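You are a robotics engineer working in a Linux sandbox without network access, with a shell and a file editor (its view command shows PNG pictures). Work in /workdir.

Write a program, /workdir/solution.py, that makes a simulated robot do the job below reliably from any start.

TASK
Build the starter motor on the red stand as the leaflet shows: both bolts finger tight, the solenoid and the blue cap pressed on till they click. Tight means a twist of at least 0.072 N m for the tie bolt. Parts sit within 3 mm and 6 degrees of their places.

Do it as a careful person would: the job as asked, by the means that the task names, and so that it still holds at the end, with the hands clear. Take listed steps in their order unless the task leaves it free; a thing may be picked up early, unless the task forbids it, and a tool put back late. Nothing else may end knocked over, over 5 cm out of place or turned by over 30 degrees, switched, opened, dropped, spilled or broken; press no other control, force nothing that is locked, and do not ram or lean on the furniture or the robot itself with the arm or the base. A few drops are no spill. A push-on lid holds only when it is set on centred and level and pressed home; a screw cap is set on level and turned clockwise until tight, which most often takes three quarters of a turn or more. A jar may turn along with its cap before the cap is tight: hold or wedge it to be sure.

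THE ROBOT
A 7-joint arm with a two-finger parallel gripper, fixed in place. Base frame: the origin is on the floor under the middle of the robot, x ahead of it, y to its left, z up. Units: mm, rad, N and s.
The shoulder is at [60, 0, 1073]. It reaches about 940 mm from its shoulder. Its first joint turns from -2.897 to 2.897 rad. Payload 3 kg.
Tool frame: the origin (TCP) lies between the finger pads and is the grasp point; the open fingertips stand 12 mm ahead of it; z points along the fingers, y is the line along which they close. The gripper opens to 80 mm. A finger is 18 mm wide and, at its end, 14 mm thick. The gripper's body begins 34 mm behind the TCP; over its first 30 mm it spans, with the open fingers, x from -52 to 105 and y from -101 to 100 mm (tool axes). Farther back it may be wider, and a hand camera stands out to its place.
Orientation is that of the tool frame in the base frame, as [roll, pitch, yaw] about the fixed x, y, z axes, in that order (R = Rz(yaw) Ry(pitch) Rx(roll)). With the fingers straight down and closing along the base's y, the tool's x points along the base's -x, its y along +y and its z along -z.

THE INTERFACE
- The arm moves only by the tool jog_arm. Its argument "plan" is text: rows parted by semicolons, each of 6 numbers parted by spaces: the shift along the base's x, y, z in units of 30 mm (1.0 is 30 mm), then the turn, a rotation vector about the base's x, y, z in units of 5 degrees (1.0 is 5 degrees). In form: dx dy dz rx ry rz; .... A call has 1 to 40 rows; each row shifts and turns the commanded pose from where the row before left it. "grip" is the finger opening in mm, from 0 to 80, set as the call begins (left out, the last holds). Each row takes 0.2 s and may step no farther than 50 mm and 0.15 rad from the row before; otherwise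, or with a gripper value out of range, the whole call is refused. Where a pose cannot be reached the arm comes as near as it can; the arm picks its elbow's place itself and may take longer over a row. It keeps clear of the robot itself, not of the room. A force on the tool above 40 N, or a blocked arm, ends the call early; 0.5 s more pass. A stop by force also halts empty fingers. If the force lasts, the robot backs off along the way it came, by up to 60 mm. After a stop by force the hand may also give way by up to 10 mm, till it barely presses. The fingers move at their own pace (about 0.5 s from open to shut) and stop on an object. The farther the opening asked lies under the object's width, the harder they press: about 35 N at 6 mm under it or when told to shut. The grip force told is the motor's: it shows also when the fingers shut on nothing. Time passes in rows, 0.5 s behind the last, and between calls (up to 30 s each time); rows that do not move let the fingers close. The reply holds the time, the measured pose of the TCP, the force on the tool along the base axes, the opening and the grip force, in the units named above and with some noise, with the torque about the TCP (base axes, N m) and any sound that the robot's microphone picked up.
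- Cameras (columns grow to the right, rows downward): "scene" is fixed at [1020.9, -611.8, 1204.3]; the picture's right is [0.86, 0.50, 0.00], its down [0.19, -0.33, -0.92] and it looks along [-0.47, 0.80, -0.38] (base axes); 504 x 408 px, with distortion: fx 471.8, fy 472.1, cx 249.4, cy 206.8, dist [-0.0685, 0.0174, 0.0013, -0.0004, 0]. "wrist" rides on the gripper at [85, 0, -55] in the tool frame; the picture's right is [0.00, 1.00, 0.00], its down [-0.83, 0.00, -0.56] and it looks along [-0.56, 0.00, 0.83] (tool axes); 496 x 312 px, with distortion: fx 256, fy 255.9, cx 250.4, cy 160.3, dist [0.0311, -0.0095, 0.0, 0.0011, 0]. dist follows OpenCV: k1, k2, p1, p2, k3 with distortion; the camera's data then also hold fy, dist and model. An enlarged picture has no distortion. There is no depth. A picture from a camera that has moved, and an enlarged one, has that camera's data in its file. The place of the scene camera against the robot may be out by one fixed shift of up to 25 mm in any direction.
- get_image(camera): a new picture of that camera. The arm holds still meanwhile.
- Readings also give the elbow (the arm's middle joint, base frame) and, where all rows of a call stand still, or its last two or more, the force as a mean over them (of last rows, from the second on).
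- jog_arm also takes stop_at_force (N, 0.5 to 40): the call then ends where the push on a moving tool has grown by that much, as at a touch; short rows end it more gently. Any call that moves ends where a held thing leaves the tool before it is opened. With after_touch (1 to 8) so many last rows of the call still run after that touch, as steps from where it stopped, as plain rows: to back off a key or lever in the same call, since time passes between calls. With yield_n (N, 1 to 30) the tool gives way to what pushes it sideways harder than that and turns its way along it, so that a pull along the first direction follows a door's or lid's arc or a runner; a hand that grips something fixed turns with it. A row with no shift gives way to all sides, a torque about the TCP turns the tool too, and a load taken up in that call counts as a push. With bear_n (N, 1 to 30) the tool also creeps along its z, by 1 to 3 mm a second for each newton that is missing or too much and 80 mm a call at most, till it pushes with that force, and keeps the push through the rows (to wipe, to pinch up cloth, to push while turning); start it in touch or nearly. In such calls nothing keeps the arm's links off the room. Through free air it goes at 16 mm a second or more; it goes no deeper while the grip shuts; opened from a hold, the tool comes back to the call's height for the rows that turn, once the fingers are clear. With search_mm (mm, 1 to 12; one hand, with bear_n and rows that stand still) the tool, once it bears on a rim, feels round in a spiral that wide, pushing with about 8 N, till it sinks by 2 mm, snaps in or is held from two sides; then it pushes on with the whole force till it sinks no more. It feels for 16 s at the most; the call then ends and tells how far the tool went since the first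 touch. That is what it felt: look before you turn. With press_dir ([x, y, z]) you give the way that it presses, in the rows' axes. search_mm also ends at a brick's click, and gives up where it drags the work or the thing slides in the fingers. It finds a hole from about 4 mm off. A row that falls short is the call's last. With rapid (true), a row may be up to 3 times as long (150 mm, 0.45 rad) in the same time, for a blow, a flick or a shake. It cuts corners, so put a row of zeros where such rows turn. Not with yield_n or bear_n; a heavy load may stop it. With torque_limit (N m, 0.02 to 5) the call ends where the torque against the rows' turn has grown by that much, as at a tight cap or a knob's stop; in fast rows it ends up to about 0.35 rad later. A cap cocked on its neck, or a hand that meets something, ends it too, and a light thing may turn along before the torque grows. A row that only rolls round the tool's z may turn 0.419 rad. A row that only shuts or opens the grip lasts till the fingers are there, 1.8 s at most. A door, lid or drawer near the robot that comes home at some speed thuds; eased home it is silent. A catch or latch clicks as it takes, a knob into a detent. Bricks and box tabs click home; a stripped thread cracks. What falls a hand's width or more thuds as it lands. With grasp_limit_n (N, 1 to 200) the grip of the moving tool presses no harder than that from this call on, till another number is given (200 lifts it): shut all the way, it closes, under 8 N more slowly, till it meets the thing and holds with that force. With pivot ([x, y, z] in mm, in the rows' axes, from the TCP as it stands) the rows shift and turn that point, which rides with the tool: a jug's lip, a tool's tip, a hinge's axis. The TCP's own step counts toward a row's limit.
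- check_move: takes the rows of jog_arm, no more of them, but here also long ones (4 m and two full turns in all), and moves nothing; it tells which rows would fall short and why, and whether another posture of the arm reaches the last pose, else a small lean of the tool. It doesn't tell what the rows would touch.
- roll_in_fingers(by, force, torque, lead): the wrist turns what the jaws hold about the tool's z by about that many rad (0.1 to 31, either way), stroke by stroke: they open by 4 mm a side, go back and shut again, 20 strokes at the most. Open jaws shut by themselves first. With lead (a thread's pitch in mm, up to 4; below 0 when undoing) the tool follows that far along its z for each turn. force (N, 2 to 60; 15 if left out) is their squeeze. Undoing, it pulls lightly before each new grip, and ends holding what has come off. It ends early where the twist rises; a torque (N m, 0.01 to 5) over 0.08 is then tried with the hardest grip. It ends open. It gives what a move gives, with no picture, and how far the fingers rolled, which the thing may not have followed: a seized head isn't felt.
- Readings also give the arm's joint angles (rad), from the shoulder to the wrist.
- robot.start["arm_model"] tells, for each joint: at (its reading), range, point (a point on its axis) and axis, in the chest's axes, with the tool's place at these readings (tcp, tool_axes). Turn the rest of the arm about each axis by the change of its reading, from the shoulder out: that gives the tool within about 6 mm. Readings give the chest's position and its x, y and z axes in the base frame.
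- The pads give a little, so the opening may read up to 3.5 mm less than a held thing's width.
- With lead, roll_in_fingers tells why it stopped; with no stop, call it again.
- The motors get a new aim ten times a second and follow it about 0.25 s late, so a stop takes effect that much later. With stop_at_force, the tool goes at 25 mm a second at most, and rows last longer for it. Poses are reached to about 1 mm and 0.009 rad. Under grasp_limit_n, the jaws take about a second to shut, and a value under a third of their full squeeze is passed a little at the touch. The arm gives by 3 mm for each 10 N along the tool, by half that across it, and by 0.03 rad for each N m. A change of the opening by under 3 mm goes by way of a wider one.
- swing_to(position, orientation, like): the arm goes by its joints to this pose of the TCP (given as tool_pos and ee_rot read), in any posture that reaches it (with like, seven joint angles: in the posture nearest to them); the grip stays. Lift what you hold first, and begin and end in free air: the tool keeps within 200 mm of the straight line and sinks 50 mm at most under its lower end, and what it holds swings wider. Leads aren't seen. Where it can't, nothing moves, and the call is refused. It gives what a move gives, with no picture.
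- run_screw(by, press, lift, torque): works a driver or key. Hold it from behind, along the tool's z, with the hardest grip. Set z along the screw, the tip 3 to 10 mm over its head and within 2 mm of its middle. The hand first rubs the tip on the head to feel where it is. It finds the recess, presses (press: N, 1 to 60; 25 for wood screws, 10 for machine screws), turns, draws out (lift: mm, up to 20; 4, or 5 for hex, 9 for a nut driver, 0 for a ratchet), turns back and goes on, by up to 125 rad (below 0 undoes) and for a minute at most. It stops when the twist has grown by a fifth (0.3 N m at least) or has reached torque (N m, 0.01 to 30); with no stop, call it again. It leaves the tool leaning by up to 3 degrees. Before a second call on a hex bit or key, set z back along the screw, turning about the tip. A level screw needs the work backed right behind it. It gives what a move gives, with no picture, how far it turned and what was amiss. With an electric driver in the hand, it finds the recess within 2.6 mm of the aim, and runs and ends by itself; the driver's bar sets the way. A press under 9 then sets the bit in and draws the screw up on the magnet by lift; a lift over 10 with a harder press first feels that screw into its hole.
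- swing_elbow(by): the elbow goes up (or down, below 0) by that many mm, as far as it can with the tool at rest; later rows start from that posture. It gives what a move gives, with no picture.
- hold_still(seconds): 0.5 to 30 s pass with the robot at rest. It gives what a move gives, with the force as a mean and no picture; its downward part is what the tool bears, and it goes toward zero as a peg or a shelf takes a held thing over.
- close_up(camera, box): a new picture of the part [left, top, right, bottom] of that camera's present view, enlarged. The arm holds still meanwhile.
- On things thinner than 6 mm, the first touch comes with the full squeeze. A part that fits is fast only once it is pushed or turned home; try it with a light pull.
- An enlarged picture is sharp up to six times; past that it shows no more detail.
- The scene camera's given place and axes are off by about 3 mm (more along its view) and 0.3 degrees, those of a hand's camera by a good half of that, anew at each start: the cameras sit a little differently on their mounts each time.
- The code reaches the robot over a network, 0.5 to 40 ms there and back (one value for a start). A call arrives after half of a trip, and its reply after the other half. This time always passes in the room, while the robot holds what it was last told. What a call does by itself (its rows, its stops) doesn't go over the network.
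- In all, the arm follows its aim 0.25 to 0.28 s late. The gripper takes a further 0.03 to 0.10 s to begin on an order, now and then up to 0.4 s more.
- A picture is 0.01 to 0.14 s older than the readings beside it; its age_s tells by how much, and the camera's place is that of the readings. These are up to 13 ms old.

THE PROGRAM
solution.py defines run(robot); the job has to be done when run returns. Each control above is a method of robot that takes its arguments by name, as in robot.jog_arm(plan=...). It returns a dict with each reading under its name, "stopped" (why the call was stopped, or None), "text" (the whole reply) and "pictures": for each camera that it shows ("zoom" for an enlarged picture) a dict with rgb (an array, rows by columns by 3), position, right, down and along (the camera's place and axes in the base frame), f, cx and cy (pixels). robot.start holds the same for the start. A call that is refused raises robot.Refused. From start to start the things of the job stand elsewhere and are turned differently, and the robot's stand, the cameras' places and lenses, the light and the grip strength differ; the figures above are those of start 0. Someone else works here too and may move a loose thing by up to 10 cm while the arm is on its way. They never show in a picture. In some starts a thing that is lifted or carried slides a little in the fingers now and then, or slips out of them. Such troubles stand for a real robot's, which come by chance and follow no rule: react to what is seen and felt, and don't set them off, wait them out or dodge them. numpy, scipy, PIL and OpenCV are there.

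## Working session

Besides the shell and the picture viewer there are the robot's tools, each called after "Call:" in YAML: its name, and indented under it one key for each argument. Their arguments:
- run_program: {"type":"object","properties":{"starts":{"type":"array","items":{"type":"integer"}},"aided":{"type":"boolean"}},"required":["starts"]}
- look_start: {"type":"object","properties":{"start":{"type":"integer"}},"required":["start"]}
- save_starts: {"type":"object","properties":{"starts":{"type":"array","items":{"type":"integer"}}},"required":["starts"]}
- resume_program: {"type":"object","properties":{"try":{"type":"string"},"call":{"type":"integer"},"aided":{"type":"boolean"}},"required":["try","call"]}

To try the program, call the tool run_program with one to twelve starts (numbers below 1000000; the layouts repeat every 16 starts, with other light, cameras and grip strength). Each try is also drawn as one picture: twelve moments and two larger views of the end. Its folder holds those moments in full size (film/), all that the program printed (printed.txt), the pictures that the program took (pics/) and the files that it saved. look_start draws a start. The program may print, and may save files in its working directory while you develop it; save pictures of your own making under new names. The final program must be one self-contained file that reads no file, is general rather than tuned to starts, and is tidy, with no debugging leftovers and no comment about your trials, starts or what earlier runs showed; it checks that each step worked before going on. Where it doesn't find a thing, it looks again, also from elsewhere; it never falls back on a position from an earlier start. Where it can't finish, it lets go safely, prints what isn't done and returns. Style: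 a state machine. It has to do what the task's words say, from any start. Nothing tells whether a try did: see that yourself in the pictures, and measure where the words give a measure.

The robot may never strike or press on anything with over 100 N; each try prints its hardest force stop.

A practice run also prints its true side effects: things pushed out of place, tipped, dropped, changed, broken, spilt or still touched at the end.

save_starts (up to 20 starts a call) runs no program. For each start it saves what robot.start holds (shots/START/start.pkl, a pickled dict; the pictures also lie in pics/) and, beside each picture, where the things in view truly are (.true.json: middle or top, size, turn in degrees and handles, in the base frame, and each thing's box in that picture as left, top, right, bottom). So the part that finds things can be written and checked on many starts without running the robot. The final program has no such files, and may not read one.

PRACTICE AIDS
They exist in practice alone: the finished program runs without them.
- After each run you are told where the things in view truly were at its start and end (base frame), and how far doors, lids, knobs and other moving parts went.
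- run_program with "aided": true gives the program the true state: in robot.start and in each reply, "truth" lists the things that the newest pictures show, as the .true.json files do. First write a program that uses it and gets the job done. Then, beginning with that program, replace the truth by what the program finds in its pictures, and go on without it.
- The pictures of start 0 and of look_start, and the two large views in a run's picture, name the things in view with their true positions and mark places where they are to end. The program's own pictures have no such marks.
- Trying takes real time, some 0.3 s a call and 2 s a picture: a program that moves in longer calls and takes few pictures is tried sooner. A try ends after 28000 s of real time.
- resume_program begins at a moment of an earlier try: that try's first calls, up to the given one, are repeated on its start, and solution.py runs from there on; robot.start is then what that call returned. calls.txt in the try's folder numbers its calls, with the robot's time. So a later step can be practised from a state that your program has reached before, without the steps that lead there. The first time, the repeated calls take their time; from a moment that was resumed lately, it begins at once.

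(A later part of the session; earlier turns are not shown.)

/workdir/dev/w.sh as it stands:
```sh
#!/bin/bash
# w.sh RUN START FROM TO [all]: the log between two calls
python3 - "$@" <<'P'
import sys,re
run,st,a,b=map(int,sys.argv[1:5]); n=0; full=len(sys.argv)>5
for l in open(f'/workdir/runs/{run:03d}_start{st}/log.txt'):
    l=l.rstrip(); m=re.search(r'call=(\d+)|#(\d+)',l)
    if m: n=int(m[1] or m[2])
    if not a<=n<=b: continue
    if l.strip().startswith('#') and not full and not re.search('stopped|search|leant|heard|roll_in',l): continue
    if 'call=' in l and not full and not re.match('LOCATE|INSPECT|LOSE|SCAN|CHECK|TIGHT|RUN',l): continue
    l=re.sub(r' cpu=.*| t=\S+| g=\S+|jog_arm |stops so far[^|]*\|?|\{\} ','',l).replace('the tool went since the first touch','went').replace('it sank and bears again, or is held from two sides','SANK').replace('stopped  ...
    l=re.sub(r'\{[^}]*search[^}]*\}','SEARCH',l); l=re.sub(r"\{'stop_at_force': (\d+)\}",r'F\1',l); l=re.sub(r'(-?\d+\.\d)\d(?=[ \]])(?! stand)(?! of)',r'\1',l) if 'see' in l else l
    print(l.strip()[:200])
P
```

View /workdir/runs/048_start191/film.png

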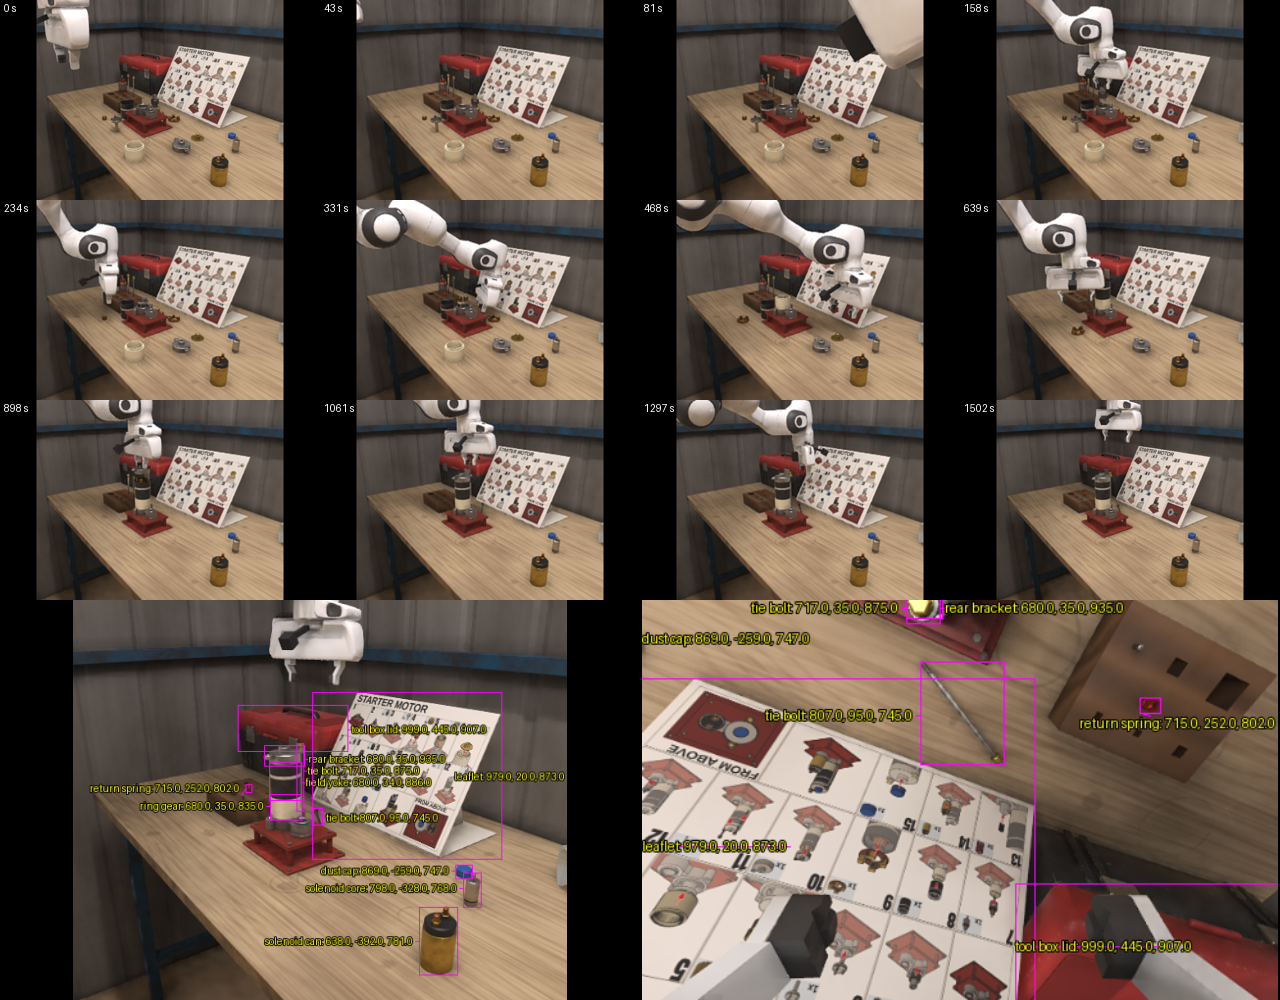

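```bash
cd /workdir; dev/w.sh 48 191 415 545 | grep -v "^best\|^leads\|^SCAN" | cut -c1-190; grep -B1 "^CHOOSE tie bolt" runs/048_start191/log.txt | grep best | cut -c1-120; cat src/f_plan.py
```

```text
see [83] 0.58 stand[-183.1 66.6 4.9 0.2 1.0 6.1]
#421 29 t=938.1 p=[768.1, 35.3, 1051.4] F=[-1.2, 0.1, 1.7] w=0.0 heard: thud | row 25: the held thing left the tool; RESET
LOSE tie bolt call=421
AGAIN the part was lost
INSPECT rear bracket call=442
see [88, 89] 0.72 stand[-0.0 -0.1 179.8 0.0 0.0 179.5]
LOCATE tie bolt call=445
see [90] 0.50 stand[-228.4 65.9 5.0 0.0 -0.0 2.7]
see [90] 0.67 stand[-231.0 65.7 4.9 -0.0 1.0 2.5]
tie bolt cost 3.8 tilt 0 lean 1>0 partlean 1>0 w10 z150 open 24.0 skew 0,0
see [91] 0.61 stand[-230.9 66.5 4.9 0.2 1.0 2.4]
CHECK_GRIP tie bolt call=456
see [92] 0.51 stand[-0.3 38.6 205.7 -0.0 0.3 24.1] grip[0.8 -0.1 -1.2 -0.1 -0.1 5.8]
see [92] 0.51 stand[-0.3 38.6 205.7 -0.0 0.3 24.1] grip[0.8 -0.1 -1.2 -0.1 -0.1 5.8]
CHECK_TIP tie bolt call=457
tip moved [ 2.34  1.09 -0.03]
#465 20 F8 p=[716.6, 35.1, 955.8] F=[-0.8, 0.4, 0.3] w=11.6 row 20: TOUCH
INSPECT tie bolt call=467
see [93, 94] 0.65 stand[-0.0 36.8 67.5 -0.0 0.0 29.9]
RUN_DOWN tie bolt call=471
#478 roll_in_fingers 1 {'by': 25.132741228718345, 'force': 20, 'torque': 0.08, 'lead': 1.0} p=[716.9, 35.3, 955.1] F=[0.6, -0.9, -0.5] w=17.4 fingers rolled: 18.326 | strokes: 7
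AGAIN the bolt does not go in
RUN_DOWN tie bolt call=484
#489 roll_in_fingers 1 {'by': 15.821464640762441, 'force': 20, 'torque': 0.08, 'lead': 1.0} p=[716.7, 35.2, 952.6] F=[1.0, 0.8, -0.1] w=17.6 fingers rolled: 15.813 | strokes: 7
STROKE tie bolt cost 43.6 drags True lean 31 by [ 10. -17.]
#498 14 F4 p=[790.2, 71.1, 762.8] F=[0.0, 0.1, 0.7] w=0.0 row 12: TOUCH
LOSE tie bolt call=500
AGAIN the part was lost
LOCATE tie bolt call=509
see [103] 0.69 stand[-6.0 102.3 1.0 87.1 43.5 -121.8]
tie bolt cost 116.2 tilt 109 lean 30>30 partlean 88>88 w15 z142 open 41 skew 0,0 PARK
#516 26 {'grip': 41.0, 'stop_at_force': 8} p=[857.8, 167.6, 836.3] F=[-0.8, -0.7, 0.4] w=40.9 the wrist leant on something, up to 44 N | hardest press of base, trunk or arm so far: 43 N |  r
AGAIN the arm met something on its way
LOCATE tie bolt call=517
see [104] 0.69 stand[-6.0 102.2 0.0 86.6 43.5 -122.1]
tie bolt cost 114.2 tilt 108 lean 30>30 partlean 88>88 w15 z142 open 41 skew 0,0 PARK
#524 26 {'grip': 41.0, 'stop_at_force': 8} p=[854.5, 170.6, 833.5] F=[-0.9, 0.5, -0.4] w=41.1 the wrist leant on something, up to 46 N | hardest press of base, trunk or arm so far: 45 N |  r
AGAIN the arm met something on its way
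#525 9 t=1397.9 p=[855.2, 167.3, 872.8] F=[-0.4, 0.2, 0.8] w=41.1 the wrist leant on something, up to 12 N | hardest press of base, trunk or arm so far: 45 N |
STROKE tie bolt cost 42.9 drags True lean 30 by [ 13. -15.]
#529 14 F4 p=[798.0, 64.5, 761.1] F=[-0.8, 0.3, 0.1] w=0.1 hardest press of base, trunk or arm so far: 45 N |  row 12: TOUCH
LOSE tie bolt call=531
AGAIN the part was lost
  best 87 0.70 stand[-14.86 101.70 2.66 88.30 35.29 -131.26] lean 89 of 
  best 102 0.68 stand[-5.69 102.12 2.70 88.08 43.55 -121.23] lean 89 of 
  best 108 0.67 stand[3.64 90.62 2.65 88.31 34.52 -120.44] lean 89 of 
# ---------------------------------------------------------------------------- planning

# The hand's body, the box on its back, the camera, the camera's stalk, the wrist, its handle and its plug.
HAND_POINTS = box_points([box(-19, 19, -101, 101, -100, -34), box(-25, 25, -85, 85, -100, -38),
                          box(-52, -21, -19, 19, -100, -56), box(74, 118, -16, 16, -95, -52),
                          box(21, 74, -7, 7, -105, -72), box(-45, 45, -35, 25, -200, -105),
                          box(-35, 35, -92, 45, -170, -105), box(-20, 20, 0, 105, -125, -100)], 9)
FOREARM_POINTS = np.array([
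    *[(x, y, z) for x, z, _ in circle(52, 0) for y in range(-50, 131, 20)],
    *[(x, y, z) for x in range(20, 300, 20) for y in np.linspace(-55, 135 - x / 4, 9) for z in (-55, 55)]])
AWKWARD = 30    # an errand's cost above which a detour is worth a thought


@cache
def finger_points(opening):
    return box_points(finger_boxes(opening), 4)


def arm_points(hand):
    return np.vstack([apply(hand, HAND_POINTS), apply(posture(hand)[0], FOREARM_POINTS)])


def headroom(relief, hand, points, margin):
    """How far the hand could sink before the arm, or these points in its frame, come too near to a thing."""
    return min(relief.gap(apply(hand, np.vstack([points, HAND_POINTS])), margin).min(),
               relief.gap(apply(posture(hand)[0], FOREARM_POINTS), 50).min() + 30)


def lean_cost(lean):
    return lean / 16 + (lean / 35) ** 2


def flip_cost(hand, wrist):
    """A wrist that is nearly straight, or bent backward, may flip over."""
    bend = np.degrees(np.arctan2(wrist[:3, 2] @ hand[:3, 2], -wrist[:3, 0] @ hand[:3, 2]))
    return max(0, 15 - bend) / 2


def finger_cost(relief, hand, opening):
    return relief.nearness(apply(hand, finger_points(opening)), 0, 5) / 2


def arm_cost(relief, hand):
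    """How awkward this pose of the hand is; infinite if it is out of reach or touches something."""
    if lean_of(hand) < 100:
        return np.inf
    for points in (HAND_POINTS[::23], HAND_POINTS):
        body = apply(hand, points)
        cost = 2 * relief.nearness(body, 2, 16)
        if cost == np.inf or body[:, 2].min() < relief.floor + 4 or norm(apply(hand, (0, 0, -207)) - SHOULDER) > 805:
            return np.inf
    wrist, room = posture(hand)
    cost += 2 * relief.nearness(apply(wrist, FOREARM_POINTS), 7, 50) if room > 0 else np.inf
    aside = heading_of(hand) - bearing_of(hand[:3, 3])
    cost += max(0, 25 - room) ** 2 / 100 + flip_cost(hand, wrist)
    return cost + lean_cost(180 - lean_of(hand)) + ((aside - 20) / 80) ** 2


@dataclass
class Grip:
    cost: float
    band: Band
    hand: np.ndarray    # its pose in the part's frame


@cache
def grips_on(kind, standing):
    """The ways in which the fingers can hold a part, closing along its y."""
    found = []
    offsets = (0, -3, 3, -5, 5) if standing else (0, -3, 3, -5, 5, -6, 6, -7, 7, -8, 8)
    for band, tilt, share, offset in itertools.product(
            kind.bands[:1 if standing else None], range(-160, 161, 5), (0, 0.5, 1), offsets):
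        depth = share * (band.high - band.low - 4) + 9 * abs(turn('y', tilt)[0]).sum()     # of the pads' middle
        height = band.low + depth if abs(tilt) < 105 else band.high - depth
        hand = shift(offset, 0, height) @ attitude(0, tilt) @ shift(z=-PAD_MIDDLE)
        axis = apply(inv(hand), [(0, 0, z) for z in np.arange(band.low, band.high, 0.5)])
        contact = (abs(axis - (0, 0, PAD_MIDDLE)) < 9).all(1).sum() / 2
        around = apply(hand, np.vstack([HAND_POINTS, finger_points(band.width + 1)]))
        if contact >= 3 and any(kind.distance(apply(turn('z', yaw), around)) > 0 for yaw in (0, 90 * (not standing))):
            x, _, z = inv(hand)[:3, 3] - CAMERA_PLACE
            foot_hidden = abs(np.degrees(np.arctan2(-x, z)) - CAMERA_SQUINT) > 30
            cost = 20 / contact + 2 * share + tilt % 2 + abs(offset) * (3 if standing else 0.33) + 8 * foot_hidden
            found.append(Grip(cost, band, hand))
    return found


def skews_for(part):
    """The ways in which the hand may be askew as it shuts on a part, each with its cost."""
    rolls = (0, -6, 6, -12, 12) if part.stands and not part.kind.rests_at else (0,)
    asides = (0, -24, 24) if part.stands and part.kind.height < 15 else (0,)
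    return [(abs(roll) + abs(aside) / 3, shift(y=aside) @ turn('x', roll)) for roll in rolls for aside in asides]


@dataclass
class Errand:
    """A plan to take a part and to set it down or, with no band to grip, to rake it along."""
    cost: float = np.inf
    part: Thing = None
    band: Band = None
    grip: np.ndarray = None     # the hand's pose in the part's frame
    skew: np.ndarray = None     # from there, the hand's pose as it takes the part
    opening: float = 0          # of the fingers as they come down
    place: np.ndarray = None    # the part's pose at the end
    final: bool = False         # whether that is on the motor
    anyhow: bool = False        # whether the part is just grabbed, and may turn as the fingers shut
    drags: bool = False         # whether a stroke bears on top of the part, or pushes it from behind


def cheapest(errands):
    return min(errands, key=lambda errand: errand.cost)


def plan_errand(relief, part, places, final=False):
    """The grip that serves best both for taking a part and for setting it at one of the places."""
    kind, known = part.kind, {}

    def placing_cost(hand, band):
        key = band.width, *hand.round(2).flat
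        if key not in known:
            hand = shift(z=band.drop * final) @ hand
            known[key] = arm_cost(relief, hand) + finger_cost(relief, hand, band.width + 6)
        return known[key] + final * (band.drop / 7) ** 2

    if lean_of(part.pose) > 172:
        headings = [(0, heading) for heading in range(45, 405, 90 if kind is BRUSHES else 45)]
    elif not part.stands:
        headings = [(abs(roll) / 4, part.uphill + side + roll) for side in (0, 180) for roll in (0, -10, 10, -25, 25)]
    elif kind.flats:
        headings = [(0, flat + side) for flat in kind.flats for side in (-90, 90)]
    else:
        headings = [(4 * bool(heading % 15), heading) for heading in range(0, 360, 5)]
    options = []
    for grip, (odd, heading) in itertools.product(grips_on(kind, part.stands), headings):
        hand = turn('z', heading) @ grip.hand
        if (lean := 180 - lean_of(part.pose @ hand)) < 62:
            options.append((grip.cost + odd + lean_cost(lean), grip.cost + odd, grip.band, hand))
    options.sort(key=itemgetter(0))

    def askew(extra, skew):
        return ((least + extra, cost + extra, band, hand, skew) for least, cost, band, hand in options)

    best = Errand()
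    for least, cost, band, hand, skew in heapq.merge(*itertools.starmap(askew, skews_for(part)), key=itemgetter(0)):
        if 2 * least > best.cost:
            break
        taking = part.pose @ hand @ skew
        cost += 20 * sum(norm(rotation_between(taking, balked)) < 0.2 for balked in part.balked)
        cost += arm_cost(relief, taking)
        if cost < best.cost and (part.stands or kind.distance(apply(hand, finger_points(band.width + 3))) > 0):
            width = band.width + 2 * abs(skew[1, 3])
            cost, opening = min((cost + finger_cost(relief, taking, width + play) + 12 / play, min(width + play, 80))
                                for play in (14, 6))
            for place in places if cost < best.cost else ():
                if (total := cost + placing_cost(place @ hand, band)) < best.cost:
                    best = Errand(total, part, band, hand, skew, opening, place, final)
    return best


def plan_fitting(bench, part, step):
    seat = bench.stand @ shift(*step.seat) @ shift(z=step.proud)
    seats = [seat @ turn('z', yaw) for yaw in range(0, 360, step.kind.period if step.kind.keyed else 15)]
    return plan_errand(bench.relief(part), part, seats, final=True)


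def parking_attitudes(part):
    """How a part may be put down, the best first: its pose over the origin and the ways it may face."""
    kind, lean = part.kind, lean_of(part.pose)
    lying = min(kind.rests, key=lambda rest: abs(lean_of(rest) - 80))
    if lean < 40 or lean < 120 and kind not in (CARRIER, ARMATURE, BOLT):
        yield np.eye(4), range(0, 360, 30)
    if lean > 8 and kind.height > kind.radius:
        yield lying, (120, 135, 150)
        yield lying, range(0, 360, 45)
    if lean > 120:      # let go at a slant, it tips over by itself
        for slant, height in ((95, 0), (95, 15)) if kind is CARRIER else ((75, 25), (75, 50), (70, 62)):
            sunk = Thing(kind, turn('y', slant)).skin()[:, 2].min()
            yield shift(z=height - sunk) @ turn('y', slant), range(0, 360, 30)


def plan_parking(bench, part):
    """An errand that leaves a part where, and so that, it is easier to take."""
    relief, spots, best = bench.relief(part), bench.free_spots(part, 3), Errand()
    if part.kind is ARMATURE and lean_of(part.pose) < 40:
        spots = [apply(bench.block, (*SPARE_HOLE, ARMATURE.rests_at))]
    if part.kind is BOLT and part.stands:
        holes = apply(bench.block, [(x, 0, BOLT.rests_at) for x in BOLT_HOLES])
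        spots = holes[relief.height_at(holes, 2) < BLOCK[0].top + 5]
    spins = range(0, 360, 45) if lean_of(part.pose) > 172 else (part.uphill,)
    for rest, yaws in parking_attitudes(part):
        places = [shift(*spot) @ turn('z', bearing_of(spot) + yaw) @ rest @ turn('z', 180 - spin)
                  for spot, yaw, spin in itertools.product(spots, yaws, spins) if norm((spot - part.middle)[:2]) > 20]
        best = cheapest([best, plan_errand(relief, part, places)])
        if best.cost < AWKWARD or part.stands or best.part and part.kind is CAP:   # a cap tips back onto its top
            break
    return replace(best, cost=best.cost + AWKWARD - 5 + 15 * part.parked)


def pinches(part):
    """The ways in which the pads can pinch a part as it lies: cost, width, attitude and shift of the hand."""
    flesh = apply(part.pose, part.kind.flesh[::1 + len(part.kind.flesh) // 6000])
    for heading, tilt, roll in itertools.product(range(0, 360, 15), range(-45, 46, 15), (0, -12, 12)):
        frame = shift(*flesh.mean(0)) @ attitude(heading, tilt) @ turn('x', roll)
        x, y, z = apply(inv(frame), flesh).T
        sides = np.full((101, 101, 2), -99.0)   # how far the part reaches to either pad, in cells of 2 mm
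        np.maximum.at(sides, tuple((np.array([x, z]) / 2 + 50.5).astype(int)), np.c_[y, -y])
        sides = cv2.dilate(sides, np.ones((9, 9)))
        widths = sides.sum(2)
        tapers = widths - cv2.erode(widths, cv2.getStructuringElement(cv2.MORPH_CROSS, (5, 5)))
        for i, j in np.argwhere((2 < widths) & (widths < 72) & (tapers < 2.5)):
            x, y, z = 2 * i - 100, sides[i, j, 0] - widths[i, j] / 2, 2 * j - 100
            if i % 2 == 0:
                cost = 3 * tapers[i, j] + np.hypot(x, y) / 2 + abs(z) / 4 + abs(roll) / 2 + abs(tilt) / 15
                yield cost, round(widths[i, j]) + 1, frame, (x, y, z - PAD_MIDDLE)


def plan_grab(bench, part):
    """An errand that takes a part out of a tight spot as it lies, by whatever the fingers can get around."""
    relief, best = bench.relief(part), Errand()
    lying = shift(*-part.middle[:2], -part.skin()[:, 2].min()) @ part.pose
    lying = turn('z', -np.degrees(np.arctan2(lying[1, 2], lying[0, 2]))) @ lying
    places = [(abs(yaw) / 20, shift(*spot) @ turn('z', bearing_of(spot) + 135 + yaw) @ lying)
              for spot in bench.free_spots(part, 2) for yaw in range(-180, 180, 30)]
    for cost, width, frame, offset in sorted(pinches(part), key=itemgetter(0)):
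        if 2 * cost > best.cost:
            break
        hand = frame @ shift(*offset)
        for opening in (min(width + play, 80) for play in (26, 16, 8)):
            total = cost + finger_cost(relief, hand, opening) + 20 / (opening - width)
            if total < best.cost and (total := total + arm_cost(relief, hand)) < best.cost:
                around = apply(hand, np.vstack([HAND_POINTS[::3], finger_points(opening)]))
                if part.kind.distance(apply(inv(part.pose), np.linspace(around, around + (0, 0, 40), 9))) > 1:
                    grip = inv(part.pose) @ hand
                    best = cheapest([best, *(
                        Errand(total + turned + arm_cost(relief, place @ grip), part, Band(width, 0, 0), grip,
                               np.eye(4), opening, place, anyhow=True) for turned, place in places)])
    return replace(best, cost=best.cost + AWKWARD + 10 + 30 * part.parked)


def plan_stroke(bench, part):
    """A stroke of the shut fingertips that brings a part farther into the open."""
    relief, with_part, skin = bench.relief(part), bench.relief(), part.skin()
    floor, lies = skin[:, 2].min(), 45 < lean_of(part.pose) < 120
    frame = turn('z', np.degrees(np.arctan2(part.pose[1, 2], part.pose[0, 2])))
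    attitudes = [attitude(heading, tilt) @ turn('x', roll) for heading, tilt, roll in
                 itertools.product(range(0, 360, 15), (0, -15, 15, -30, 30, -45), (0, -10, 10))]
    best = Errand()
    for angle in (0, 20, 90, 160, 180, 200, 270, 340) if lies else range(0, 360, 30):
        direction, drags = (frame @ turn('z', angle))[:3, 0], lies and angle % 180 != 90
        lengths = itertools.takewhile(lambda length: relief.gap(skin + length * direction, 0).min() > -3,
                                      range(20, 170, 10))
        cost, length = min(((bench.crowding(relief, part.middle + length * direction) + length / 20, length)
                            for length in lengths), default=(np.inf, 0))
        if cost > bench.crowding(relief, part.middle):
            continue
        if drags:
            spots = apply(part.pose, [(0, 0, share * part.kind.height) for share in (0.2, 0.5, 0.8)])
            spots = [spot - (0, 0, with_part.gap(spot, 0) - 2)
                     for spot in spots if (spot - part.middle) @ direction > -1]
        else:
            behind = part.middle + (((skin - part.middle) @ direction).min() - 19) * direction
            spots = [np.r_[behind[:2], floor + height] for height in (2, 8, 16) if floor + height < part.top - 2]
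        for spot, hand in itertools.product(spots, attitudes):
            tips = apply(hand, finger_points(0))
            hand = shift(*spot - tips[tips[:, 2] < tips[:, 2].min() + 1].mean(0)) @ hand
            total = cost + with_part.nearness(apply(hand, finger_points(0)), 0, 1) / 10
            for share in np.linspace(0, 1, 5):
                if total < best.cost:
                    on_way = shift(*share * length * direction) @ hand
                    total += (arm_cost(relief, on_way) + finger_cost(relief, on_way, 0)) / 15
            if total < best.cost:
                best = Errand(total, part, grip=inv(part.pose) @ hand, skew=np.eye(4),
                              place=shift(*length * direction) @ part.pose, drags=drags)
    return best


def plan_moving(bench, parts, step):
    """The errand that fits one of the parts or, where that is awkward, parks it."""
    errands = [plan_fitting(bench, part, step) for part in parts]
    if cheapest(errands).cost > AWKWARD:
        errands += [plan_parking(bench, part) for part in parts]
    errands += [plan_grab(bench, part) for part in parts
                if not part.stands and cheapest(errands).cost > (3 if lean_of(part.pose) > 120 else 2) * AWKWARD]
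    return cheapest(errands)


def plan_step(bench, step):
    """The next errand of a step. It may be to clear another part out of the way."""
    parts = [thing for thing in bench.loose if thing.kind is step.kind]
    errand, cleared = plan_moving(bench, parts, step), copy.copy(bench)
    if errand.cost > 2 * AWKWARD:
        others = [thing for thing in bench.loose
                  if thing.kind not in (BOLT, step.kind) and thing.top > parts[0].middle[2]
                  and norm((thing.middle - parts[0].middle)[:2]) < 50 + thing.top - bench.height]
        for group in (*itertools.combinations(others, 1), others) if others else ():
            cleared.loose = [thing for thing in bench.loose if thing not in group]
            if plan_moving(cleared, parts, step).cost < errand.cost - AWKWARD:
                if (clearing := cheapest(plan_parking(bench, other) for other in group)).part:
                    return clearing
    if not errand.part or errand.part.balked and errand.cost > 3 * AWKWARD:
        if (stroke := cheapest(plan_stroke(bench, part) for part in parts)).part:
            return stroke
    return errand


def walled_in(bench):
    """The loose parts that the motor, once it has grown, would keep the arm from."""
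    later = copy.copy(bench)
    later.loose, later.fitted = list(bench.loose), list(bench.fitted)
    for step in LEAFLET[len(bench.fitted):]:
        for part in [thing for thing in later.loose if thing.kind is step.kind]:
            behind = apply(inv(bench.stand), part.middle)[1] > 0 and not part.kind.rests_at
            if behind and len(later.fitted) > 7 and plan_fitting(later, part, step).cost > AWKWARD:
                yield part
            later.loose.remove(part)
        later.fitted.append(Thing(step.kind, bench.stand @ shift(*step.seat)))


def plan_view(bench, thing, heading, distance):
    """A pose of the hand, as near to this heading as may be, from which the camera sees a thing."""
    relief, target = bench.relief(), thing.neck[:3, 3] if thing.stands else thing.middle
    rim = circle(0.6 * thing.kind.radius, thing.top + 1) + (*target[:2], 0)
    options = sorted((abs(aside) / 30 + abs(slant - 22) / 10 + farther / 25, aside, slant, farther)
                     for aside in range(-180, 180, 20) for slant in range(-18, 53, 10) for farther in (0, 50, 110, 180))
    best = np.inf, None
    for cost, aside, slant, farther in options:
        if cost > best[0]:
            break
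        view = viewpoint(target, heading + aside, slant, distance + farther)
        if reach_left(view) > 8 and headroom(relief, view, finger_points(80), 12) > 5:
            rays = np.linspace(rim, apply(view, CAMERA_PLACE), 80)
            cost += 12 * (relief.gap(rays, 0) < 0).any(0).mean()
            best = min(best, (cost, view), key=lambda option: option[0])
    return best[1]


def at_height(pose, z):
    return shift(z=z - pose[2, 3]) @ pose


def lowest_heights(relief, track, points, margins):
    """For each pose of the hand: the TCP's least height at which the arm and these points keep its margin."""
    return np.array([hand[2, 3] - headroom(relief, hand, points, margin) for hand, margin in zip(track, margins)])


def high_route(bench, start, goal):
    """The corners of a way for the empty hand: up, over everything, and down."""
    points = np.vstack([finger_points(0), finger_points(80)])[::5]
    track = [start, *rows_along((start, goal), 10)]
    level = lowest_heights(bench.relief(), track, points, itertools.repeat(12)).max() + 8
    if norm((goal - start)[:2, 3]) > 90:
        level = max(level, bench.height + 130)
    return [at_height(end, level) for end in (start, goal) if end[2, 3] < level] + [goal]


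def low_route(bench, start, goal, part, held):
    """The rows of a way to above the goal on which a carried part, should it fall, comes to least harm."""
    relief, load = bench.relief(part), Thing(part.kind, held).skin()
    points = np.vstack([finger_points(part.kind.bands[0].width)[::5], load])
    first, way = coordinates(start), coordinates(goal) - coordinates(start)
    across = np.r_[way[1], -way[0], 0, 0, 0, 0] / max(norm(way[:2]), 150)
    routes = []
    for aside, shares in [(0, ()), *itertools.product((-220, -160, -100, -50, 50, 100, 160, 220),
                                                      ((0.15,), (0.5,), (0.9,), (0.2, 1.1)))]:
        corners = [hand_at(first + share * way + aside * across) for share in shares]
        track = [start, *rows_along((start, *corners, goal), 10)]
        to_go = [norm((apply(hand, points) - apply(goal, points))[:, :2], axis=1).max() for hand in track]
        margins = [max(margin for margin in relief.MARGINS if margin <= min(7, rest / 5)) for rest in to_go]
        heights = ndimage.maximum_filter1d(lowest_heights(relief, track, points, margins), 5) + 11
        heights[-1] = max(heights[-1], goal[2, 3])
        hurdles, count = ndimage.label([relief.height_at(apply(hand, load), 12).max() > 0.5 for hand in track])
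        for hurdle in range(1, count + 1):
            heights[hurdles == hurdle] = heights[hurdles == hurdle].max()
        route = [at_height(hand, z) for hand, z in zip(track, heights)]
        wrists, rooms = zip(*map(posture, route[::3]))
        inside = bench.inside(np.array([apply(hand, load.mean(0)) for hand in route]))
        brink = np.maximum(100 + 0.75 * part.kind.size - inside, 0)
        cost = (heights - start[2, 3] + 25 + 150 * (hurdles > 0) + 2 * brink).sum()
        cost += sum(200 * flip_cost(hand, wrist) + 9 * bench.crowding(relief, hand[:3, 3])
                    for hand, wrist in zip(route[::3], wrists))
        routes.append((inside[len(route) // 4:].min() < 70 or min(rooms) < -2, cost, route))
    route = min(routes, key=lambda option: option[:2])[2]
    return [row for leg in ((start, route[0]), route) for row in rows_along(leg, 22)]
```

```bash
cd /workdir; dev/w.sh 48 197 480 770 | grep -v "^best\|^leads\|^SCAN" | cut -c1-170; dev/w.sh 48 197 560 730 | grep "^leads\|^best" | cut -c1-150 | head -24
```

```text
LOCATE bearing disc call=480
see [91] 0.80 stand[342.6 -173.8 0.0 -0.0 0.0 0.0]
bearing disc cost 10.0 tilt 0 lean 0>0 partlean 0>0 w22 z20 open 36.0 skew 0,0
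see [92] 0.72 stand[342.8 -173.9 -0.1 -0.0 0.0 0.0]
CHECK_GRIP bearing disc call=490
see [93] 0.73 stand[-0.2 0.3 124.8 -0.1 0.0 44.9] grip[-0.4 -1.1 0.6 -0.0 -0.1 -0.0]
see [93] 0.73 stand[-0.2 0.3 124.8 -0.1 0.0 44.9] grip[-0.4 -1.1 0.6 -0.0 -0.1 -0.0]
#496 16 F8 p=[420.2, 399.8, 869.9] F=[1.7, -0.2, 1.3] w=20.6 row 16: TOUCH
INSPECT bearing disc call=498
see [94, 95] 0.82 stand[-0.5 -0.5 109.5 -0.1 0.1 44.9]
LOCATE armature call=502
see [96] 0.35 stand[-283.6 -1.7 27.0 0.0 -0.0 -54.5]
see [96] 0.39 stand[-284.4 -0.9 27.0 -0.2 0.6 -54.6]
armature cost 2.9 tilt 0 lean 1>0 partlean 1>0 w24 z90 open 38.0 skew 0,0
see [97] 0.34 stand[-285.0 -0.5 27.0 -0.6 1.0 -54.6]
CHECK_GRIP armature call=514
see [98] 0.45 stand[1.1 2.2 127.5 0.1 0.1 -15.0] grip[-0.3 -0.9 1.9 -0.1 0.0 0.0]
see [98] 0.43 stand[0.2 1.8 125.4 -1.3 -1.2 -15.0] grip[-3.5 -0.0 4.0 -0.1 2.0 0.0]
see [98] 0.43 stand[1.7 4.3 125.8 0.9 -1.2 -15.0] grip[-2.3 0.0 3.6 1.4 0.3 0.0]
see [98] 0.44 stand[1.3 0.1 125.4 -2.2 -2.1 -15.0] grip[-3.5 -0.0 4.1 -0.1 3.3 0.0]
see [98] 0.43 stand[1.4 -0.4 124.7 -3.2 -3.0 -15.0] grip[-5.1 -0.0 5.0 -0.2 4.6 0.0]
see [98] 0.45 stand[1.1 2.2 127.5 0.1 0.1 -15.0] grip[-0.3 -0.9 1.9 -0.1 0.0 0.0]
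#520 24 F8 p=[419.7, 399.8, 953.8] F=[0.5, 0.3, -1.4] w=24.0 row 9: TOUCH
#523 4 SEARCH p=[418.3, 402.0, 953.0] F=[1.2, -1.4, 3.1] w=23.7 went: [-2.1, 1.6, -0.7]
AGAIN the part would not go in
CHECK_GRIP armature call=524
see [99] 0.46 stand[-4.2 -0.4 128.4 0.0 0.1 -15.1] grip[-0.2 -1.1 2.2 -0.1 0.0 0.0]
see [99] 0.46 stand[-4.2 -0.4 128.4 0.0 0.1 -15.1] grip[-0.2 -1.1 2.2 -0.1 0.0 0.0]
#530 24 F8 p=[420.0, 400.0, 953.3] F=[0.3, 1.3, -3.2] w=23.7 row 8: TOUCH
#533 4 SEARCH p=[418.2, 400.9, 952.8] F=[2.0, -1.1, 2.8] w=23.4 went: [-1.7, 0.7, -0.4]
AGAIN the part would not go in
CHECK_GRIP armature call=534
see [100] 0.46 stand[-3.6 -1.1 129.0 -0.1 -0.1 -15.4] grip[-0.2 -1.3 0.9 -0.0 0.1 0.0]
see [100] 0.46 stand[-3.6 -1.1 129.0 -0.1 -0.1 -15.4] grip[-0.2 -1.3 0.9 -0.0 0.1 0.0]
#540 24 F8 p=[420.4, 399.8, 952.8] F=[0.5, -0.1, -1.6] w=23.4 row 7: TOUCH
#543 4 SEARCH p=[421.3, 401.2, 952.5] F=[-1.8, 1.6, 3.8] w=23.4 went: [1.4, 1.9, -0.5]
AGAIN the part would not go in
CHECK_GRIP armature call=544
see [101] 0.46 stand[2.1 2.7 127.8 0.0 0.0 -15.7] grip[-0.2 -1.4 1.7 -0.0 0.1 0.0]
see [101] 0.46 stand[2.1 2.7 127.8 0.0 0.0 -15.7] grip[-0.2 -1.4 1.7 -0.0 0.1 0.0]
#550 24 F8 p=[420.0, 400.1, 952.6] F=[-0.3, 0.5, -3.4] w=23.4 row 9: TOUCH
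#553 4 SEARCH p=[418.7, 401.3, 952.3] F=[1.3, -1.1, 2.9] w=23.4 went: [-1.6, 1.1, -0.3]
AGAIN the part would not go in
#560 9 F8 p=[267.3, 345.4, 829.5] F=[-0.1, -0.8, -2.6] w=23.4 row 9: TOUCH
INSPECT bearing disc call=564
see [102, 103] 0.79 stand[0.1 -1.2 109.7 -0.1 0.1 44.9]
LOCATE armature call=567
see [104] 0.01 stand[-76.0 -145.9 -0.0 0.0 -0.0 -14.9]
see [104] 0.01 stand[-76.0 -146.0 -0.0 -0.0 -0.1 -14.9]
LOSE armature call=569
AGAIN the part was lost
LOCATE armature call=739
see [141] 0.50 stand[-89.2 -108.8 21.8 -178.6 89.3 -60.6]
armature cost 25.8 tilt 70 lean 23>70 partlean 91>0 w42 z51 open 56.0 skew 0,0
see [142] 0.51 stand[-88.9 -108.8 22.5 -179.2 88.8 -61.2]
#747 17 F5 p=[296.2, 434.2, 771.9] F=[0.3, -0.3, 0.8] w=56.0 row 15: TOUCH
CHECK_GRIP armature call=752
see [143] 0.42 stand[1.8 2.5 133.5 -0.0 0.3 -104.7] grip[-2.9 -0.2 0.8 0.0 0.0 -0.0]
see [143] 0.29 stand[-6.0 -15.5 133.2 -3.3 -19.2 -104.1] grip[1.8 -0.0 5.7 -0.1 -19.7 0.2]
see [143] 0.31 stand[-4.3 -11.8 132.4 -2.5 -15.3 -104.4] grip[1.3 -0.1 4.6 -0.1 -15.7 0.2]
see [143] 0.42 stand[3.3 5.6 131.5 0.5 3.6 -104.7] grip[-1.2 -0.2 0.9 0.0 3.4 -0.0]
see [143] 0.25 stand[-7.3 -17.9 134.5 -4.7 -25.0 -103.7] grip[3.8 -0.0 4.7 0.0 -25.6 -0.0]
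see [143] 0.42 stand[1.8 2.5 133.5 -0.0 0.3 -104.7] grip[-2.9 -0.2 0.8 0.0 0.0 -0.0]
#757 24 F8 p=[431.3, 402.9, 889.6] F=[-0.2, 0.3, -3.3] w=41.6 row 20: TOUCH
INSPECT armature call=760
see [144, 145] 0.56 stand[0.6 -1.5 97.8 0.2 -0.1 -104.7]
LOCATE field yoke call=764
see [146] 0.73 stand[316.3 234.9 0.0 0.0 0.0 0.0]
field yoke cost 10.2 tilt 20 lean 20>20 partlean 0>0 w60 z73 open 74.0 skew 0,0
see [147] 0.73 stand[316.5 235.0 -0.1 0.0 0.0 0.0]
best 104 99.00 stand[-69.00 -147.00 0.00 0.00 -0.00 -14.99] lean 0 of 1.50/0
best 104 99.00 stand[-69.00 -147.00 0.00 0.00 -0.00 -14.99] lean 0 of 1.50/0
best 106 0.11 stand[-121.91 -99.23 -0.65 -25.22 21.06 -44.58] lean 32 of 0.09/31 0.07/66 0.03/66 0.00/0
best 106 1.50 stand[-0.00 0.00 110.50 0.00 0.00 30.00] lean 0 of
best 108 0.11 stand[67.79 -5.44 178.31 -175.07 7.57 0.57] lean 171 of 0.09/169 0.09/161 0.03/163 0.00/0
leads [(99.0, [-69, -147, 54], 0), (9.13, [-120, -55, 15], 0), (1.5, [0, 0, 165], 0), (1.28, [-95, -135, 5], 0), (0.85, [-55, 5, 45], 0)]
best 108 9.13 stand[-120.00 -55.00 -39.50 -0.00 -0.00 45.01] lean 0 of
best 110 0.28 stand[-88.94 -108.66 21.30 178.54 89.45 -63.49] lean 91 of 0.26/91 0.14/99 0.09/90 0.00/0
best 112 0.36 stand[-88.70 -108.51 20.22 89.15 -29.99 -151.24] lean 89 of 0.22/98 0.19/92 0.09/81 0.00/0
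leads [(99.0, [-69, -147, 54], 0), (9.13, [-120, -55, 15], 0), (7.85, [-125, -55, 25], 0), (1.68, [-10, 220, 85], 0), (1.5, [0, 0, 165], 0)]
best 112 1.68 stand[-10.00 220.00 30.50 -0.00 -0.00 45.01] lean 0 of
best 114 0.15 stand[-15.29 232.43 24.60 7.24 -28.52 -116.98] lean 29 of 0.15/8 0.13/145 0.01/70 0.00/0
leads [(99.0, [-69, -147, 54], 0), (9.13, [-120, -55, 15], 0), (7.85, [-125, -55, 25], 0), (1.68, [-10, 220, 85], 0), (1.66, [-15, 220, 75], 0)]
leads [(99.0, [-69, -147, 54], 0), (9.13, [-120, -55, 15], 0), (7.85, [-125, -55, 25], 0), (3.0, [-135, 225, 85], 0), (1.93, [-50, 220, 85], 0)]
best 114 3.00 stand[-135.00 225.00 30.50 -0.00 -0.00 45.01] lean 0 of 1.93/0
best 116 0.09 stand[-171.83 245.92 17.52 68.02 -64.59 104.90] lean 81 of 0.09/145 0.05/71 0.05/105 0.00/0
best 116 1.93 stand[-50.00 220.00 30.50 -0.00 -0.00 45.01] lean 0 of
best 118 0.15 stand[-6.28 211.89 61.14 36.27 -31.27 -147.94] lean 46 of 0.14/78 0.10/63 0.08/147 0.00/0
leads [(99.0, [-69, -147, 54], 0), (9.13, [-120, -55, 15], 0), (7.85, [-125, -55, 25], 0), (3.64, [-65, 225, 95], 0), (3.45, [-150, 225, 85], 0)]
best 118 2.47 stand[105.00 220.00 10.50 -0.00 -0.00 45.01] lean 0 of
best 120 0.12 stand[204.16 231.30 34.82 -81.42 57.32 94.38] lean 85 of 0.06/99 0.00/0 -0.06/104 -0.06/80
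leads [(99.0, [-69, -147, 54], 0), (9.13, [-120, -55, 15], 0), (7.85, [-125, -55, 25], 0), (4.01, [175, 220, 95], 0), (3.64, [-65, 225, 95], 0)]
best 120 4.01 stand[175.00 220.00 40.50 -0.00 -0.00 45.01] lean 0 of 3.10/0
best 122 0.18 stand[202.22 222.27 84.58 112.95 54.59 -77.40] lean 103 of 0.16/136 0.12/159 0.00/0 -0.11/107
```

```bash
cd /workdir; dev/w.sh 48 195 262 450 | grep -v "^best\|^leads\|^SCAN" | cut -c1-170; dev/w.sh 48 195 336 400 | grep "^best" | cut -c1-130 | head
```

```text
bearing disc cost 18.8 tilt 5 lean 5>5 partlean 0>0 w22 z22 open 36.0 skew 0,0
see [52] 0.72 stand[145.5 19.6 -0.1 -0.0 -0.0 45.0]
CHECK_GRIP bearing disc call=270
see [53] 0.58 stand[-0.6 -0.1 125.9 0.1 0.1 119.7] grip[0.7 0.8 -1.8 -0.0 0.1 -0.0]
see [53] 0.58 stand[-0.6 -0.1 125.9 0.1 0.1 119.7] grip[0.7 0.8 -1.8 -0.0 0.1 -0.0]
#274 16 F8 p=[491.8, 471.8, 870.8] F=[0.5, 0.1, 0.5] w=20.9 row 15: TOUCH
INSPECT bearing disc call=276
see [54, 55] 0.82 stand[-0.5 1.1 109.7 0.0 0.1 119.7]
LOCATE armature call=280
see [56] 0.57 stand[-285.4 63.8 27.0 -0.0 -0.0 0.0]
see [56] 0.62 stand[-286.4 64.2 27.0 0.2 0.7 0.0]
armature cost 3.6 tilt 0 lean 1>0 partlean 1>0 w24 z90 open 38.0 skew 0,0
see [57] 0.56 stand[-286.7 64.4 27.0 0.4 1.0 0.0]
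CHECK_GRIP armature call=290
see [58] 0.51 stand[-1.0 0.3 131.0 0.1 -0.2 -29.8] grip[-1.3 0.7 1.0 0.1 0.1 0.0]
see [58] 0.51 stand[-1.0 0.3 131.0 0.1 -0.2 -29.8] grip[-1.3 0.7 1.0 0.1 0.1 0.0]
#294 24 F8 p=[491.5, 469.7, 951.8] F=[0.4, 0.3, -2.6] w=23.8 row 11: TOUCH
#297 4 SEARCH p=[490.0, 471.8, 951.2] F=[-0.4, -0.1, 3.5] w=23.5 went: [-1.7, 2.3, -0.7]
AGAIN the part would not go in
CHECK_GRIP armature call=298
see [59] 0.47 stand[-2.9 1.0 128.6 -0.1 -0.0 -30.0] grip[-1.3 0.7 1.1 0.1 0.1 0.0]
see [59] 0.47 stand[-2.9 1.0 128.6 -0.1 -0.0 -30.0] grip[-1.3 0.7 1.1 0.1 0.1 0.0]
#304 24 F8 p=[491.5, 469.5, 951.2] F=[-0.4, -0.3, -2.8] w=23.5 row 9: TOUCH
#307 4 SEARCH p=[490.0, 471.2, 950.8] F=[-0.7, -1.3, 4.1] w=23.5 went: [-0.4, 1.9, -0.4]
AGAIN the part would not go in
CHECK_GRIP armature call=308
see [60] 0.48 stand[-2.0 1.7 128.2 0.0 -0.1 -30.5] grip[-1.2 0.6 1.2 -0.0 0.2 0.0]
see [60] 0.48 stand[-2.0 1.7 128.2 0.0 -0.1 -30.5] grip[-1.2 0.6 1.2 -0.0 0.2 0.0]
#314 24 F8 p=[490.4, 469.2, 951.2] F=[0.5, -0.6, -2.1] w=23.5 row 8: TOUCH
#317 4 SEARCH p=[493.2, 470.7, 950.7] F=[-0.6, 3.2, 3.5] w=23.5 went: [2.7, 1.0, -0.4]
AGAIN the part would not go in
CHECK_GRIP armature call=318
see [61] 0.43 stand[1.4 2.2 129.0 0.0 -0.0 -31.0] grip[-1.2 1.2 1.3 -0.1 0.2 0.0]
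see [61] 0.43 stand[1.4 2.2 129.0 0.0 -0.0 -31.0] grip[-1.2 1.2 1.3 -0.1 0.2 0.0]
#323 24 F8 p=[492.3, 469.1, 950.9] F=[0.4, 1.1, -2.5] w=23.5 row 10: TOUCH
#326 4 SEARCH p=[490.5, 471.7, 950.4] F=[-0.7, 0.1, 4.3] w=23.5 went: [-0.4, 2.7, -0.5]
AGAIN the part would not go in
#334 9 F8 p=[438.1, 314.0, 828.1] F=[0.6, 0.0, -2.5] w=23.5 row 9: TOUCH
INSPECT bearing disc call=338
see [62, 63] 0.26 stand[1.3 1.4 110.0 0.0 0.1 119.7]
LOSE bearing disc call=341
AGAIN the part was lost
LOCATE bearing disc call=349
see [68] 0.76 stand[2.2 -2.6 110.0 -0.1 0.9 165.0]
see [68] 0.76 stand[2.1 -2.5 110.0 -0.3 0.0 165.1]
bearing disc cost 11.9 tilt 0 lean 0>0 partlean 0>0 w22 z21 open 36.0 skew 0,0
see [69] 0.69 stand[2.2 -2.3 109.9 -0.5 0.0 165.1]
CHECK_GRIP bearing disc call=362
see [70] 0.52 stand[0.6 0.2 125.8 -0.2 -0.0 119.7] grip[-0.3 0.2 -0.6 0.0 0.0 -0.0]
see [70] 0.52 stand[0.6 0.2 125.8 -0.2 -0.0 119.7] grip[-0.3 0.2 -0.6 0.0 0.0 -0.0]
#366 16 F8 p=[490.7, 470.0, 870.8] F=[-0.3, -0.3, 1.3] w=20.1 row 15: TOUCH
INSPECT bearing disc call=368
see [71, 72] 0.84 stand[-1.0 0.8 109.5 0.0 0.1 119.7]
LOCATE armature call=372
see [73] 0.01 stand[73.4 -148.2 0.0 0.0 -0.0 -44.9]
see [73] 0.01 stand[73.5 -148.4 -0.0 -0.0 -0.1 -44.9]
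LOSE armature call=374
AGAIN the part was lost
LOCATE armature call=400
see [82] 0.49 stand[19.0 -245.2 21.7 -90.6 24.4 31.4]
armature cost 12.4 tilt 60 lean 31>60 partlean 91>0 w42 z52 open 56.0 skew 0,0
see [83] 0.50 stand[19.1 -245.0 22.1 -90.9 24.4 31.3]
#410 30 t=951.7 p=[401.8, 388.4, 899.5] F=[-0.8, 0.4, -0.1] w=0.0 row 15: the held thing left the tool; RESET
LOSE armature call=410
AGAIN the part was lost
LOCATE armature call=430
see [88] 0.52 stand[-11.5 -185.3 20.8 -90.1 29.9 42.3]
armature cost 18.8 tilt 65 lean 27>65 partlean 90>0 w42 z51 open 56.0 skew 0,0
see [89] 0.49 stand[-11.4 -185.3 21.8 -90.9 29.9 41.9]
CHECK_GRIP armature call=441
see [90] 0.41 stand[0.8 0.3 123.4 0.1 0.3 134.8] grip[5.5 -0.5 4.5 -0.0 0.1 0.1]
see [90] 0.32 stand[-20.8 -1.6 128.4 15.4 -12.4 133.0] grip[2.7 -0.0 8.1 0.1 -19.8 -0.1]
see [90] 0.31 stand[-18.0 -1.4 126.1 12.3 -9.9 133.6] grip[3.4 -0.0 9.1 0.0 -15.7 -0.0]
see [90] 0.41 stand[-21.2 -1.7 132.5 16.9 -13.4 132.7] grip[0.0 -0.0 5.7 0.0 -21.5 -0.0]
see [90] 0.42 stand[-17.4 -1.1 125.8 11.4 -9.6 133.7] grip[3.4 -0.0 9.1 0.2 -14.9 -0.3]
see [90] 0.41 stand[0.8 0.3 123.4 0.1 0.3 134.8] grip[5.5 -0.5 4.5 -0.0 0.1 0.1]
INSPECT armature call=449
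best 63 99.00 stand[-0.50 1.12 113.28 0.05 0.17 119.77] lean 0 of 99.00/0
best 63 99.00 stand[-0.50 1.12 113.28 0.05 0.17 119.77] lean 0 of 99.00/0
best 65 0.47 stand[2.19 -2.50 109.93 0.37 -0.60 45.08] lean 1 of 0.25/150 0.23/173 0.19/176 0.00/0
best 67 0.43 stand[2.26 -2.64 110.00 -0.16 0.96 165.08] lean 1 of 0.37/20 0.32/154 0.22/179 0.00/0
best 67 0.43 stand[2.26 -2.64 110.00 -0.16 0.96 165.08] lean 1 of
best 73 99.00 stand[72.00 -148.00 0.00 0.00 -0.00 -44.92] lean 0 of 1.50/0
best 73 99.00 stand[72.00 -148.00 0.00 0.00 -0.00 -44.92] lean 0 of 1.50/0
best 75 0.07 stand[12.74 -206.12 18.35 82.95 -34.57 -158.36] lean 84 of 0.00/0 -0.02/60 -0.03/52 -0.06/62
best 75 1.50 stand[-0.00 -0.00 110.50 0.00 0.00 30.00] lean 0 of
best 77 0.12 stand[-29.49 -27.23 195.48 173.99 -16.79 145.58] lean 162 of 0.08/164 0.02/72 0.00/0 -0.02/95
```

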